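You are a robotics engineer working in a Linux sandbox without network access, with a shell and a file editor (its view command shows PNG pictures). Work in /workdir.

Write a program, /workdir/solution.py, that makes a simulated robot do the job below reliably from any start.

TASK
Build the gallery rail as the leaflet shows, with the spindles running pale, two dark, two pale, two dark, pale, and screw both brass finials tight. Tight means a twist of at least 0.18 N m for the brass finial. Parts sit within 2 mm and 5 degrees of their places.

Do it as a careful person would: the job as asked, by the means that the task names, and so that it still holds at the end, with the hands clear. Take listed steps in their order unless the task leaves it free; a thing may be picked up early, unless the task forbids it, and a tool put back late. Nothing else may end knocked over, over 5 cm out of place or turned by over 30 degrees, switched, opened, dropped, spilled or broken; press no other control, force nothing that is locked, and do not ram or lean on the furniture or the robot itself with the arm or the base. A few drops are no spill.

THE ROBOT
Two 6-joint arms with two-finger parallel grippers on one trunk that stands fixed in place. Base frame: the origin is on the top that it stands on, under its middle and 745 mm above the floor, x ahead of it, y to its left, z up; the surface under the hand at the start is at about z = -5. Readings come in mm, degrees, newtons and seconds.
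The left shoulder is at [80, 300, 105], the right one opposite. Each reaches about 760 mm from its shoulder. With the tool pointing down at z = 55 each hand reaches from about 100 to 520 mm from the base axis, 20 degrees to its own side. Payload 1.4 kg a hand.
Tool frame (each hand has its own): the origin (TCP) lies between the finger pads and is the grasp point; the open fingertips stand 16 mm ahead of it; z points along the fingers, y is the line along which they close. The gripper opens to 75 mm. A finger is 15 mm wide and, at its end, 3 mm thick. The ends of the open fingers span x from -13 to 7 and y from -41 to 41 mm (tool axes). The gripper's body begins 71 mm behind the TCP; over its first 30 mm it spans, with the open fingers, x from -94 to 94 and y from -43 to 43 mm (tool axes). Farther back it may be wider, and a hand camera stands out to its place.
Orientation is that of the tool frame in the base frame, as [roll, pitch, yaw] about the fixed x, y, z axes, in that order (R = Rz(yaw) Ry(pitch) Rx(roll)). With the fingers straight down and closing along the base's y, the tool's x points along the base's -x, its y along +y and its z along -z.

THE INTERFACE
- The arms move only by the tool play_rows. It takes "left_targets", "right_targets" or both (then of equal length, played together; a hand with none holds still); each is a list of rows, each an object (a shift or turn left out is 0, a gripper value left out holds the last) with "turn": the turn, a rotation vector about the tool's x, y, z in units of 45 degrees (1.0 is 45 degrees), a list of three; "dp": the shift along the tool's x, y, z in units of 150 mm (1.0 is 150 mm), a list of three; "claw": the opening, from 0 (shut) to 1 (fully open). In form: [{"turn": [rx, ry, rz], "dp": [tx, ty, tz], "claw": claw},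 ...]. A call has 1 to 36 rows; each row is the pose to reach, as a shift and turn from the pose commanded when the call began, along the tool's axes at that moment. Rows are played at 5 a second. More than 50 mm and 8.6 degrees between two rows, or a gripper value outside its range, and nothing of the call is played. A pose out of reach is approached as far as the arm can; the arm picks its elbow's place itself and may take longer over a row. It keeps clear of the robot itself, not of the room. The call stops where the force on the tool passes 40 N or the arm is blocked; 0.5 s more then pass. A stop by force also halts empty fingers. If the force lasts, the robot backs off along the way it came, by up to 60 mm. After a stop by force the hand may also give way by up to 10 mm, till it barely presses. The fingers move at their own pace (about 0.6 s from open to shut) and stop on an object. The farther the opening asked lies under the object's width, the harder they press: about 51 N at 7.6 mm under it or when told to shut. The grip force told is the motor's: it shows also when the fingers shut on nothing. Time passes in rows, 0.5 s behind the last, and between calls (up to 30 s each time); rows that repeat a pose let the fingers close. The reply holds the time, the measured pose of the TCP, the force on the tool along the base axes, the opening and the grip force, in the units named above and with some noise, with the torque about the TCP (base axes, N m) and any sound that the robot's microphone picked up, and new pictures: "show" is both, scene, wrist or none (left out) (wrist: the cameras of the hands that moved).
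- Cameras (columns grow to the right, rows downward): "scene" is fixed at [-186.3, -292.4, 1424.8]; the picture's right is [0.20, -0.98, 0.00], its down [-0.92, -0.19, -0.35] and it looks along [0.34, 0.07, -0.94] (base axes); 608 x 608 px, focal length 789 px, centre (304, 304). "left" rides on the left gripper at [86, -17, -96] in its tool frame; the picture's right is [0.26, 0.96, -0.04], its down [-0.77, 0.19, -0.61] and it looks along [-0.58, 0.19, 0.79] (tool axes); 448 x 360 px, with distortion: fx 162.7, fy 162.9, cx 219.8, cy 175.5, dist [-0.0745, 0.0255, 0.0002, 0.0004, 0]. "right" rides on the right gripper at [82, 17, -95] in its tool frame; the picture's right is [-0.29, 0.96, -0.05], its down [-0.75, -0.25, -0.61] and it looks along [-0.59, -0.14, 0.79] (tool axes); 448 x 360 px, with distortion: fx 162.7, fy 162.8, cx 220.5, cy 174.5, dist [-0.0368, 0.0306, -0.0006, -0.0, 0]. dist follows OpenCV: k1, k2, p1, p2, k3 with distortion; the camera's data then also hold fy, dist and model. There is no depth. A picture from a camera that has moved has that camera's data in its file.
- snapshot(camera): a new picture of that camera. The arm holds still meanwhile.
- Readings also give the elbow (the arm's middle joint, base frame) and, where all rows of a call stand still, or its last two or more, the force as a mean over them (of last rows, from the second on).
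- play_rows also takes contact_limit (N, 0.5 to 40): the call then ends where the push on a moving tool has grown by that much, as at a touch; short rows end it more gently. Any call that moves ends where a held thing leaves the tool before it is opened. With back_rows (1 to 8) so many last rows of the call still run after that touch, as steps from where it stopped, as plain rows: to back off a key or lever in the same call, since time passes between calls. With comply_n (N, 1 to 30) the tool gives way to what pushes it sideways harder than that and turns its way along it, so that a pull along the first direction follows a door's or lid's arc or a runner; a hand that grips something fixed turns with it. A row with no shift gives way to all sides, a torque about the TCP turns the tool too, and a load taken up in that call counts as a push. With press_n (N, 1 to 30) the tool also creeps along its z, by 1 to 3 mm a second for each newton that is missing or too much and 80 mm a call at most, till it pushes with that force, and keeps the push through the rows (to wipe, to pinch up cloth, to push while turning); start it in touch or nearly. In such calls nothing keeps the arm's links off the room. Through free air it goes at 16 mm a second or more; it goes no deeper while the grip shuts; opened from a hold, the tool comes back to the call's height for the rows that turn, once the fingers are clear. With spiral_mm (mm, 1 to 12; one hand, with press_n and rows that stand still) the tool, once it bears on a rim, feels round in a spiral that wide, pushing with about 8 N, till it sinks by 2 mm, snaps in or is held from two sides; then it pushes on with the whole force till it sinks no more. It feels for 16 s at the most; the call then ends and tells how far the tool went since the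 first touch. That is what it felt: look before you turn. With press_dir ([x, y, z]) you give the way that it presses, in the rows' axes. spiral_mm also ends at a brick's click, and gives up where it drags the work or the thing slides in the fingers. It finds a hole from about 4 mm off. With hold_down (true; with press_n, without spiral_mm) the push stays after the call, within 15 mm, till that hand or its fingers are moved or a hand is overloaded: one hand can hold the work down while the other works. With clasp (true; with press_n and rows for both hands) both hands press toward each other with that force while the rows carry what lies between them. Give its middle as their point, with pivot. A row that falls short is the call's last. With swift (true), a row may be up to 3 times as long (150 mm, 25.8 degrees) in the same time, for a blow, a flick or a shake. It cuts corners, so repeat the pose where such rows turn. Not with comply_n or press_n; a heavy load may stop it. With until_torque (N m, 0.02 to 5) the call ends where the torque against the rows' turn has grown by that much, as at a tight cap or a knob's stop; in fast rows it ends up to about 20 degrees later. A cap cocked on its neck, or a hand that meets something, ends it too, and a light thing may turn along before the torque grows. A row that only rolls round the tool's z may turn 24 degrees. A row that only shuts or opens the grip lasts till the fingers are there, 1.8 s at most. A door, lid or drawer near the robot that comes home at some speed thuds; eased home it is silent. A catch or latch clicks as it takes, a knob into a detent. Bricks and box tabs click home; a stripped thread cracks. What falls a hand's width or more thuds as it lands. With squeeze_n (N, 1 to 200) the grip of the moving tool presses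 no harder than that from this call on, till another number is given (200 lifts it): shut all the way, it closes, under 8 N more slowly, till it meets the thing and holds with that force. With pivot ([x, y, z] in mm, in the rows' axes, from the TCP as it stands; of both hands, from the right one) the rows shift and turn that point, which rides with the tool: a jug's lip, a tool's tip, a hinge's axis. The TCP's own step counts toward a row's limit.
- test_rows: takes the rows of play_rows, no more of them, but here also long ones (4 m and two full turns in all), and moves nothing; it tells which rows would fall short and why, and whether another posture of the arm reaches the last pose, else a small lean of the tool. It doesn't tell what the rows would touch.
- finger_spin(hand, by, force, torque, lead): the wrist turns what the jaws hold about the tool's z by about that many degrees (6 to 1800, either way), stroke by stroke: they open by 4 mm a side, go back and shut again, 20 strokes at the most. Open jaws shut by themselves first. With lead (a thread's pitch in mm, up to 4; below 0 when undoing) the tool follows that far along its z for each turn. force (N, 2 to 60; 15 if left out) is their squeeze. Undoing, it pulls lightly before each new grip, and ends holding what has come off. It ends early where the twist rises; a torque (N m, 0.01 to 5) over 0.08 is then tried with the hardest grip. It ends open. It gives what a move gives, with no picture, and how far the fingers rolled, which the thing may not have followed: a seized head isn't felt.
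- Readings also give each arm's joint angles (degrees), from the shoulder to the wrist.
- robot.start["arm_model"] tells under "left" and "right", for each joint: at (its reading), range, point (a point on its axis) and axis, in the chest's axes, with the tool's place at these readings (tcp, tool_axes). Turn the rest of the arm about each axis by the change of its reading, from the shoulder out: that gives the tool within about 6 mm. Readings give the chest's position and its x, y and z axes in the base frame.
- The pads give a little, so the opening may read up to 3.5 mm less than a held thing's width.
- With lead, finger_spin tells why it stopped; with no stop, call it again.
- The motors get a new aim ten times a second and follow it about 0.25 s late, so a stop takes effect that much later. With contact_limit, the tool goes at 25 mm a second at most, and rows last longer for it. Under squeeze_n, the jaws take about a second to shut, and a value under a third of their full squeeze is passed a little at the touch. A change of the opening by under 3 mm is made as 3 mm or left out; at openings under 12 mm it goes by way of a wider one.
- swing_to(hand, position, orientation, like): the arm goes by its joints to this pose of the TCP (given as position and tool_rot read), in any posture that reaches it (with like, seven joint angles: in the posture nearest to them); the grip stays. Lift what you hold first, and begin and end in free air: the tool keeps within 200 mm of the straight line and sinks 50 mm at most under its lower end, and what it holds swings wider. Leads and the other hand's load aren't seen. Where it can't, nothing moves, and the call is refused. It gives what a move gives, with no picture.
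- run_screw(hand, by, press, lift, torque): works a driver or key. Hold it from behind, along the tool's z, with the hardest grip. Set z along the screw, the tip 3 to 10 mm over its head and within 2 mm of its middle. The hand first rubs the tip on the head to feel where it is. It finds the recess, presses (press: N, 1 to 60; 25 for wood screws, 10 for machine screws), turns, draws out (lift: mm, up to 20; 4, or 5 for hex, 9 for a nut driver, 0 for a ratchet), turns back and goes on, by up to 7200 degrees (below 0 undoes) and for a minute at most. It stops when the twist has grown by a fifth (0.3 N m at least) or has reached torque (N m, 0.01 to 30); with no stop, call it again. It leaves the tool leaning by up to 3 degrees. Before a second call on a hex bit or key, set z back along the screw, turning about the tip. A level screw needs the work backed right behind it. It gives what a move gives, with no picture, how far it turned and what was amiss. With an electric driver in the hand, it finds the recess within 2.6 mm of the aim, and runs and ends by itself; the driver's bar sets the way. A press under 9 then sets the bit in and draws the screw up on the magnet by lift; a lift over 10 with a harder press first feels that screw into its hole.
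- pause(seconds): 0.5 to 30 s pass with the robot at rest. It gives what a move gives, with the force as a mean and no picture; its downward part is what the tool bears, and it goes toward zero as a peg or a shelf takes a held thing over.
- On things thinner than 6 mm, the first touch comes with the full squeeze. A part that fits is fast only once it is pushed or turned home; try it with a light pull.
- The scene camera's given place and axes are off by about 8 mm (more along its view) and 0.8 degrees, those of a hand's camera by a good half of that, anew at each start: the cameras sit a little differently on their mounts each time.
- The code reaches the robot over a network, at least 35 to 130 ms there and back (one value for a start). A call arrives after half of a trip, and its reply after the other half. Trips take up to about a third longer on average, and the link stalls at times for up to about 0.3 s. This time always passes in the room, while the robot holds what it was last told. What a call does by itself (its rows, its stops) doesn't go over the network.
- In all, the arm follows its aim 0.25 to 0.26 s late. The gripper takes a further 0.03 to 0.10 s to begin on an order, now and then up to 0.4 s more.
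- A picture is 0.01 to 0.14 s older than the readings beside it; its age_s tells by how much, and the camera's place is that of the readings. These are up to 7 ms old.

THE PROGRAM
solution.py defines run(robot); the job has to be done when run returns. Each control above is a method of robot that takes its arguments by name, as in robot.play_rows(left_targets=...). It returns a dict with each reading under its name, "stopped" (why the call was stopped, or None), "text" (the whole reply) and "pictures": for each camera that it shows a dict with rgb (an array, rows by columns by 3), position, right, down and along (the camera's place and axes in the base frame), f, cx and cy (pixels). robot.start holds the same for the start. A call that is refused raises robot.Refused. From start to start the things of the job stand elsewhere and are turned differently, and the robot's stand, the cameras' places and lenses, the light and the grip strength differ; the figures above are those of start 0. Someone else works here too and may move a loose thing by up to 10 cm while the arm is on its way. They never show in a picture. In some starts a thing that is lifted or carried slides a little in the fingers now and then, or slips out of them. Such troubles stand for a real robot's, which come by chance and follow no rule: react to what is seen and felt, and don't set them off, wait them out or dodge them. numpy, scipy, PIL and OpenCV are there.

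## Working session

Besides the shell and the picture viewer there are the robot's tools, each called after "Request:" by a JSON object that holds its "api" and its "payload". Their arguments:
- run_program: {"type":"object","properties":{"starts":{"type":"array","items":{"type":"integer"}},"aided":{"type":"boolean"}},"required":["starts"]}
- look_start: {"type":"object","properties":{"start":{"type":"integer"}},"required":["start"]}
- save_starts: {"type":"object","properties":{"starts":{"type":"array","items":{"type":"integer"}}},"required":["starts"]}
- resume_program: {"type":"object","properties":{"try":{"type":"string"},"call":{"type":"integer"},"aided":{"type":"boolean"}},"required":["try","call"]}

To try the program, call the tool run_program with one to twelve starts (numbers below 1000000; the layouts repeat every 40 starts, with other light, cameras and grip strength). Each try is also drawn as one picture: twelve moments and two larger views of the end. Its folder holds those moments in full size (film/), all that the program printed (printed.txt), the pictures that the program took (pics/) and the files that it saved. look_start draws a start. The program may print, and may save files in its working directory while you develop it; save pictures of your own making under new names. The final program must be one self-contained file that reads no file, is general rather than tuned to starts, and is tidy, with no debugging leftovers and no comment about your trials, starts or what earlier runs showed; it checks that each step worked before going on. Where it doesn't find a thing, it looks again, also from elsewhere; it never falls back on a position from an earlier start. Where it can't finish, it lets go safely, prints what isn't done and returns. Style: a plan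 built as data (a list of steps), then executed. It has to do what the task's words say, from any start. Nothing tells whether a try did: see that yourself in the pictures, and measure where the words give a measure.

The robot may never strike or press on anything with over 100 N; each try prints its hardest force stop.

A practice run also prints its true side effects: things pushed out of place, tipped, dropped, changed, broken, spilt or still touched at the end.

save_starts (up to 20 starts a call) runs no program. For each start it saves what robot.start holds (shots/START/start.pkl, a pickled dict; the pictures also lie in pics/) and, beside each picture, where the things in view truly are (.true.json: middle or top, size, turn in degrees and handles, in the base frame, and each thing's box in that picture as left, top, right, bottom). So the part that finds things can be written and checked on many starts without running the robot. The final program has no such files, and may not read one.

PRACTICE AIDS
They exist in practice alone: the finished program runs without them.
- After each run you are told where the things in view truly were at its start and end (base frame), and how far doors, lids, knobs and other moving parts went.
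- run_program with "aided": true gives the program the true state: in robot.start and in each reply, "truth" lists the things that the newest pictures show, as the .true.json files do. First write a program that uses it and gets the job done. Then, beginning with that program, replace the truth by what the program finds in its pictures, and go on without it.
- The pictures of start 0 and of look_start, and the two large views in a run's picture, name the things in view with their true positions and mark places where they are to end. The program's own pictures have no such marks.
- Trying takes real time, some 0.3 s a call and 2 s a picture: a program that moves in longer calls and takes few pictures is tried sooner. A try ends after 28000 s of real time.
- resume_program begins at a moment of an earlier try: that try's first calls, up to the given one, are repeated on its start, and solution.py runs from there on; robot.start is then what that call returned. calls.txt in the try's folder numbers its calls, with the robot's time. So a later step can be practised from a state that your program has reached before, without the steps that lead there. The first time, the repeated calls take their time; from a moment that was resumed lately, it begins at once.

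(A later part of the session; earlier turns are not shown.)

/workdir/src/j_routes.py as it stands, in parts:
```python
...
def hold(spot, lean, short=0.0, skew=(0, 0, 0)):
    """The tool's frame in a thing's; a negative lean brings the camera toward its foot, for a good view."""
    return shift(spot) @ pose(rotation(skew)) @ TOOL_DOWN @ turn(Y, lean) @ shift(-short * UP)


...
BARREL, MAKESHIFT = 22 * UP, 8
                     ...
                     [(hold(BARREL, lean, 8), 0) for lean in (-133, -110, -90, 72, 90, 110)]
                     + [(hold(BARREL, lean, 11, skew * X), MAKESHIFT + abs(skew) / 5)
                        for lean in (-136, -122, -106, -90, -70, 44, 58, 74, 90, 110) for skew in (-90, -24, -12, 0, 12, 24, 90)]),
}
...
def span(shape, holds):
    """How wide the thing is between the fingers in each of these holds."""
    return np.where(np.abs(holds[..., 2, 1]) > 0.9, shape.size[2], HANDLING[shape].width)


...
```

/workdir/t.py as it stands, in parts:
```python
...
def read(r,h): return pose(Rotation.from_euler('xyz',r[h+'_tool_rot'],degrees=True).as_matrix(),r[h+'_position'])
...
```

```bash
cd /workdir && sed -i 's/for lean in (-136, -122, -106, -90, -70, 44, 58, 74, 90, 110) for skew in (-90, -24, -12, 0, 12, 24, 90)\]/for lean in (-136, -122, -106, -90, -70, 44, 58, 74, 90, 110)\n                        for skew in (-90, -45, -24, -12, 0, 12, 24, 45, 90)]/' src/j_routes.py && python plantest.py 31; grep -h "SUNK\|PUSHED\|released" runs/01[4-9]*/trace.txt runs/020*/trace.txt | sed 's/stopped in row/st/; s/array//g; s/  */ /g' | cut -c1-175; grep -h "turn\|tq" runs/024*/trace.txt | sed 's/stopped in row.*asked/st/; s/array//g; s/  */ /g' | cut -c1-200 | head -24
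```

```text
31 r3 r2 | | r2 | r5 FAILs | 3s
[85 168s] SUNK None [-0.1, -0.2, 0.6] tip [0.64 0.19 0.85] tilt [-0.09 0.09 -0.08] [([137.07, 2.09, 24.58]), 1, 142.0]
[87 169s] PUSHED None [0.5, -0.2, 4.0] tip [1.9 0.55 0.02] tilt [ 0.19 0.04 -0.29] [([139.09, 2.12, 23.59]), 1, 141.0]
[90 173s] released [([138.05, 2.09, 23.59]), 0, 141.0]
[112 194s] SUNK None [1.4, -3.3, 1.8] tip [ 0.22 -0.2 0.25] tilt [ 0.01 0.47 -0.59] [([98.09, 2.47, 23.3 ]), 0, -123.0]
[114 196s] PUSHED None [0.4, -1.4, 2.5] tip [0.59 0.27 0.05] tilt [ 0.6 0.21 -0.93] [([98.09, 2.47, 23.31]), 0, -122.0]
[117 199s] released [([98.08, 2.46, 23.32]), 0, -122.0]
[137 220s] SUNK None [2.5, -2.1, 1.2] tip [-0.34 -1.14 0.38] tilt [-1.04 1.06 0.61] [([58.18, 0.88, 23.2 ]), 0, 121.0]
[139 222s] PUSHED None [0.5, -0.6, 3.2] tip [-0.08 -0.56 0.41] tilt [-0.14 0.69 -0.05] [([58.2 , 0.89, 23.19]), 1, 121.0]
[142 225s] released [([58.17, 1.88, 23.21]), 0, 121.0]
[164 247s] SUNK None [0.3, -0.7, 0.2] tip [-0.58 -0.27 2.05] tilt [ 0.79 1.26 -0.89] [([18.23, 0.29, 26.13]), 1, 146.0]
[166 249s] PUSHED None [0.8, -0.7, 4.1] tip [0.28 0.01 0.05] tilt [ 0.37 0.87 -0.08] [([18.23, 0.3 , 23.17]), 1, 146.0]
[169 252s] released [([18.2 , 1.29, 23.19]), 0, 147.0]
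[189 273s] SUNK None [1.0, -2.7, 3.2] tip [ 3.48 0.21 -3.28] tilt [-0.28 -1.58 0.35] [([-22.72, 0.67, 23.21]), 1, -42.0]
[191 274s] PUSHED None [1.6, -2.4, 5.6] tip [ 3.34 0.68 -3.35] tilt [ 0.17 -1.93 0.41] [([-22.71, 0.66, 23.24]), 1, -42.0]
[194 278s] released [([-21.69, 0.68, 23.22]), 0, -42.0]
[215 299s] SUNK None [-0.1, 0.3, 0.8] tip [ 0.39 -0.3 0.52] tilt [ 0.22 -0.25 -0.19] [([-61.69, 0.13, 23.31]), 0, 154.0]
[217 301s] PUSHED None [3.4, -2.9, 5.9] tip [ 0.56 -0.27 0.75] tilt [ 0.37 -0.52 0.02] [([-61.69, 0.14, 23.34]), 0, 154.0]
[220 304s] released [([-61.68, 0.13, 23.34]), 0, 154.0]
[234 321s] SUNK st 10 (l [0.0, -0.2, -0.2] tip [-3.24 -1.47 13.44] tilt [-0.12 0.26 0.29] [([-61.7 , 0.13, 23.38]), 0, 154.0]
[240 326s] SUNK None [1.2, -1.1, 0.1] tip [ 0.69 0.32 -0.48] tilt [ 0.84 0.4 -1.05] [([-101.7 , -0.45, 25.4 ]), 0, -49.0]
[242 327s] PUSHED None [1.1, -0.8, 4.9] tip [ 2.05 -1.02 -2.79] tilt [-0.26 -0.69 0.33] [([-101.7 , -0.45, 23.41]), 0, -49.0]
[245 331s] released [([-101.7 , -0.46, 23.4 ]), 0, -49.0]
[265 351s] SUNK None [0.0, 0.5, 1.2] tip [-0.23 -0.54 0.74] tilt [-0.1 0.03 0.07] [([-141.77, -0.19, 23.6 ]), 1, 113.0]
[267 353s] PUSHED None [0.7, -0.5, 6.3] tip [-0.01 -0.35 0.58] tilt [ 0.25 -0.27 0.07] [([-141.78, -0.21, 23.63]), 0, 113.0]
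[270 356s] released [([-141.78, -0.21, 23.63]), 0, 113.0]
[289 378s] SUNK None [1.1, 0.1, 1.3] tip [ 0.86 0.45 88.39] tilt [-0.32 -0.08 -0.17] [([118.65, 104.84, 7.71]), 0, -142.0]
[291 381s] PUSHED None [1.5, -0.3, 0.7] tip [ 0.21 0.81 57.99] tilt [ 0.38 0.6 -0.03] [([178.25, 2.77, 77.65]), 1, -1.0]
[293 383s] PUSHED None [1.0, 1.3, 0.4] tip [-0.3 1.3 25.16] tilt [1.6 1.08 0.67] [([178.24, 2.8 , 43.6 ]), 1, 0.0]
[295 385s] PUSHED st 6 (ri [-1.0, -1.0, -0.5] tip [-0.41 -0.13 15.78] tilt [0.29 0.79 0.36] [([178.24, 2.8 , 34.6 ]), 1, 0.0]
[298 389s] released [([178.24, 2.8 , 18.6 ]), 0, 1.0]
[315 408s] SUNK None [1.4, 3.1, -0.3] tip [-1.1 -0.23 87.79] tilt [-0.35 -0.43 0.24] [([-181.86, -0.73, 105.46]), 1, -1.0]
[317 410s] PUSHED None [0.6, -0.4, -0.1] tip [-0.69 -1.17 56.78] tilt [-0.23 -0.5 -0.17] [([-181.88, -1.72, 74.42]), 1, -1.0]
[319 413s] PUSHED None [1.4, 1.3, 0.5] tip [-0.84 -0.87 22.03] tilt [-0.17 -0.3 -0.15] [([-181.91, -1.71, 40.34]), 0, -1.0]
[321 415s] PUSHED None [1.9, 0.0, 2.3] tip [-0.91 -0.94 -0.01] tilt [-1.09 -0.03 -1.57] [([-181.91, -1.71, 18.29]), 0, -1.0]
[324 418s] released [([-181.9 , -0.72, 18.32]), 0, -1.0]
[339 433s] SUNK None [[1.7, 1.6, 4.8], [-0.09, 0.05, 0.04]] ends [-0.15 -0.05 25.28 -0.14 0.11 21.83] roll 0.61 [([ 6.06, 2.28, 88.34]), 1, 90.0]
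[346 438s] SUNK st 9 (ri [[-2.7, -2.9, -3.8], [0.05, -0.02, 0.03]] ends [-0.45 -0.59 26.05 -0.43 -0.7 21.99] roll 0.07 [([ 7.07, 2.29, 88.38]), 0, 90.0]
[351 442s] SUNK st 9 (ri [[1.3, 1.0, -0.3], [-0.1, 0.02, 0.0]] ends [ 0.57 1.44 25.7 0.58 0.71 22.79] roll -0.04 [([ 7.05, 3.29, 88.38]), 0, 90.0]
[360 447s] SUNK st 9 (ri [[-0.2, -0.3, 0.6], [-0.1, 0.05, 0.03]] ends [ 0.55 1.44 22.52 0.55 1.87 22.16] roll 0.4 [([ 7.05, 3.29, 88.39]), 0, 90.0]
[363 450s] PUSHED st 12 (r [[-2.2, -0.3, -1.7], [-0.07, 0.03, 0.04]] ends [ 2.37 -1.72 22.92 2.37 -1.45 22.31] roll 0.76 [([ 9.1 , 0.32, 88.4 ]), 1, 90.0]
[366 454s] PUSHED st 13 (r [[-3.9, -2.4, -1.7], [0.14, -0.07, 0.04]] ends [ 0.48 -2.17 17.61 0.93 -8.45 34.39] roll 0.62 [([ 9.14, -1.69, 88.41]), 1, 90.0]
[369 457s] released [([ 8.25, -71.71, -22.6 ]), 180, 89.0]
[358 443s] SUNK None [[1.1, 0.3, 1.2], [-0.17, 0.08, 0.03]] ends [ 1.95 -0.14 22.73 2.01 -4.4 17.1 ] roll -0.97 [([33.08, 0.63, 84.39]), 1, 90.0]
[361 447s] PUSHED st 14 (r [[-0.6, 0.1, 0.4], [0.07, 0.02, -0.01]] ends [-0.22 -1.33 24.19 0.15 -3.48 7.97] roll 2.43 [([33.09, -0.37, 81.41]), 4, 90.0]
[364 450s] PUSHED st 13 (r [[-2.4, -2.6, -0.8], [-0.08, 0.01, 0.01]] ends [ 6.64 -3.96 22.56 6.95 -5.16 7.77] roll 2.31 [([38.12, -2.29, 80.42]), 4, 90.0]
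[367 454s] released [([38.07, 0.71, 74.41]), 5, 90.0]
[359 444s] SUNK None [[0.7, -0.3, -1.0], [0.0, 0.02, 0.04]] ends [ 0.22 0.76 11.66 0.23 0.36 14.28] roll 0.47 [([-1.96, 1.09, 78.49]), 2, 90.0]
[362 448s] PUSHED None [[0.7, 2.1, 6.7], [-0.02, 0.17, 0.04]] ends [ 0.01 1.22 -1.57 0.03 0.66 2.25] roll 1.78 [([-1.96, 1.08, 65.52]), 3, 90.0]
[365 450s] PUSHED None [[-0.1, 0.9, 11.1], [-0.03, 0.18, 0.06]] ends [-0.04 1.36 -0.95 -0.02 1. 2.23] roll 2.78 [([-1.97, 1.08, 66.55]), 3, 90.0]
[368 454s] released [([-1.97, 1.08, 65.55]), 0, 90.0]
[403 501s] turn None at -104.29 [ 0.62 -0.62 -0.73] [2.6, -0.8, 1.5] [0.05, 0.21, 0.02] 24.7 {} 95.79 38.0
[409 516s] turn None at -104.29 [-0.85 -0.71 -0.09] [2.0, -0.7, 1.7] [0.11, 0.02, 0.06] 25.0 {} 95.79 -161.0
[415 532s] turn None at -104.29 [ 0.22 -0.52 0.25] [1.4, -2.3, 0.9] [0.13, -0.06, 0.04] 25.0 {} 94.79 1.0
[421 547s] turn None at -104.08 [ 0.92 -0.6 -0.36] [1.1, -0.3, 0.1] [0.0, -0.11, 0.07] 24.7 {} 94.79 163.0
[427 562s] turn None at -104.29 [ 1.12 -0.7 -0.42] [2.2, -0.9, 0.9] [0.02, 0.01, 0.06] 24.7 {} 93.79 -35.0
[433 578s] turn None at -104.49 [ 0.63 -0.81 1.32] [-1.8, -2.2, -0.4] [0.16, -0.11, 0.07] 24.7 {} 92.79 125.0
[439 594s] turn None at -104.28 [ 0.92 -0.89 -0.31] [1.8, 0.0, 1.2] [0.02, 0.02, 0.07] 24.7 {} 92.79 -75.0
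[445 609s] turn None at -104.49 [ 1.1 -0.79 0.12] [1.6, -1.7, 1.6] [-0.01, 0.0, 0.06] 25.0 {} 91.79 86.0
[451 625s] turn None at -104.28 [ 1.21 -0.68 -0.2 ] [-2.9, 0.0, -0.2] [-0.05, -0.41, 0.03] 25.0 {} 91.79 -113.0
[457 640s] turn None at -104.18 [ 2.11 -0.58 0.25] [1.0, -1.5, 0.2] [0.08, -0.12, 0.04] 25.0 {} 90.79 49.0
[463 656s] turn st; the commanded pose is now the measured one'} 90.79 -108.0
[469 663s] tq 0.1 st; the commanded pose is now the measured one'} 90.79 -108.0
[475 668s] tq 0.15 st; the commanded pose is now the measured one'} 90.79 -108.0
[481 673s] tq 0.2 st; the commanded pose is now the measured one'} 90.79 -109.0
[487 678s] tq 0.25 st; the commanded pose is now the measured one'} 90.79 -110.0
[493 684s] tq 0.3 st; the commanded pose is now the measured one'} 90.79 -112.0
[499 690s] tq 0.4 st; the commanded pose is now the measured one'} 90.79 -113.0
[505 696s] tq 0.5 st; the commanded pose is now the measured one'} 90.79 -115.0
[511 704s] tq 0.6 st; the commanded pose is now the measured one'} 90.79 -117.0
[517 720s] tq 0.8 None at -16.99 [ 1.81 -0.16 -0.78] [-1.3, -2.0, -0.7] [0.23, 0.01, 0.46] 25.0 {} 90.79 -118.0
[523 735s] tq 1.0 None at -16.49 [ 1.52 0.15 -0.88] [-0.3, -0.4, 1.0] [0.14, 0.04, 0.46] 24.7 {} 90.79 -119.0
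[529 749s] tq 1.3 None at -16.19 [ 1.53 -0.25 -0.47] [-0.4, -0.4, -0.9] [-0.02, 0.06, 0.54] 24.7 {} 90.79 -120.0
```

```bash
cd /workdir && python t6.py 31 2 | cut -c1-120
```

```text
31 finial [340. 181. -15.] [[ 715. -312.    7.]] [-0.66 -0.75  0.  ]
   right 52 viol -4 st0 J6 [ -5.  63.  43.  41.  88. 109.] [-1.3 41.2 26.7]
   right 59 viol -14 st2 J3 [-2. 61. 46. 26. 86. -4.] [-33.    0.6  -8.5]
   right 62 viol 1 st2 J3 [ -6.  67.  35.  37.  61. -51.] [-19.7  14.7   8.3]
   right 68 viol -1 st2 J3 [ 1. 65. 37. 34. 96. -9.] [-27.6   4.4  -3.7]
   right 69 viol -33 st2 J3 [  2.  55.  63.  10.  93. -33.] [-13.4  14.2 -12.6]
   right 72 viol 8 st2 J3 [ -1.  67.  33.  43.  79. -67.] [-2.8 36.7 25.2]
   right 83 viol 5 st2 J3 [  7.  69.  33.  45. 106. -96.] [-11.9   7.3 -10.4]
2 finial [451. -42. -15.] [[ 696. -602.    5.]] [-0.99  0.1   0.  ]
```

```bash
cd /workdir && python - <<'E'
s=open('src/j_routes.py').read()
a=s.index("                     + [(hold(BARREL, lean, 11, skew * X)");b=s.index("}\n",a)
s=s[:a]+"""                     + [(hold(BARREL, lean + side, 12, skew * X), MAKESHIFT + abs(skew) / 5)
                        for side in (-90, 90) for lean in range(-48, 49, 12) for skew in range(-90, 90, 15)]),
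"""+s[b:]
s=s.replace("np.abs(holds[..., 2, 1]) > 0.9","np.abs(holds[..., 2, 1]) > 0.6")
open('src/j_routes.py','w').write(s)
E
(python plantest.py $(seq 0 19) > /tmp/p1.txt &  python plantest.py $(seq 20 39) > /tmp/p2.txt; wait); cat /tmp/p1.txt /tmp/p2.txt | paste - - | column -t -s$'\t'
```

```text
bash: column: command not found
```

```bash
cat /tmp/p1.txt /tmp/p2.txt | sed 's/| |/|/' | paste - - 
```

```text
0 r3 r3 | r2 | r7>l1 r0 | 7s	1 l2 r8>l17!(13) | r2 | r0 | 4s
2 r3 r2 | r1 | r9>r1 FAILs | 7s	3 r2 r0 | r0 | r1 r5 | 7s
4 l1 r3 | l1 | r0 r8>r1 | 7s	5 r3 | r2 | r89!>r1 r1 | 9s
6 l2 r3 | r2 | r11>l0 | 8s	7 r2 r27>l17!(13) | r1 | l7>l0 r12>r1 | 14s
8 l3 r2 | l2 | l6 r1 | 5s	9 r2 r3 | r1 | r0 r0 | 8s
10 r3 r2 | r2 | r0 r43!>r1 | 6s	11 l3 r3 | l1 | r151!>l0 | 5s
12 l20!(12) r3 | r2 | r0 r0 | 8s	13 r2 r3 | r3 | r19!>r0 r6 | 8s
14 early0(2) l3 l2 | l2 | l0 l1 | 10s	15 l3 r2 | r2 | r0 r0 | 5s
16 r2 r3 | r2 | r137!>l1 r6 | 9s	17 r3>l11!(12) r2 | l2 | r11>r0 r5 | 16s
18 l1>l3 r2 | l2 | l5 r0 | 6s	19 r2 r3 | r2 | r9>r0 r1 | 8s
20 l27>l3 r3 | r2 | r12>r1 r1 | 9s	21 l3 r3 | r1 | r11>r1 l31!>l0 | 13s
22 r3 r3 | r2 | r163!>l0 r9>r1 | 11s	23 r1 r3 | r1 | r1 r5 | 7s
24 r3 r3 | r2 | r1 r1 | 8s	25 r2 r3 | r1 | l12>l1 r0 | 12s
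26 l3 r3 | r1 | r6 r43!>r0 | 9s	27 r3 r3 | r2 | l7>l0 r12>r1 | 12s
28 l3 l3 | l2 | l9>l1 r1 | 11s	29 r1 r3 | r1 | r0 r1(15) | 11s
30 r2 r3 | r2 | r0(9) r5 | 7s	31 r3 r2 | r2 | r5 r122!>r1 | 6s
32 early12(2) r3 r3 | r2 | r0 r177!>l0 | 12s	33 r2 r3 | r1 | l0 r9>r1 | 12s
34 r2 | l0 | r1 r9>r0 | 9s	35 l3 l2 | l2 | l0 r1 | 9s
36 r2 r3 | r3 | r0 r0 | 5s	37 r3 r31!>r2 | r2 | r11>r1 r5 | 7s
38 l2 r3 | r1 | r153!>r1 r1 | 8s	39 r2 r3 | r2 | r0 r5 | 5s
```

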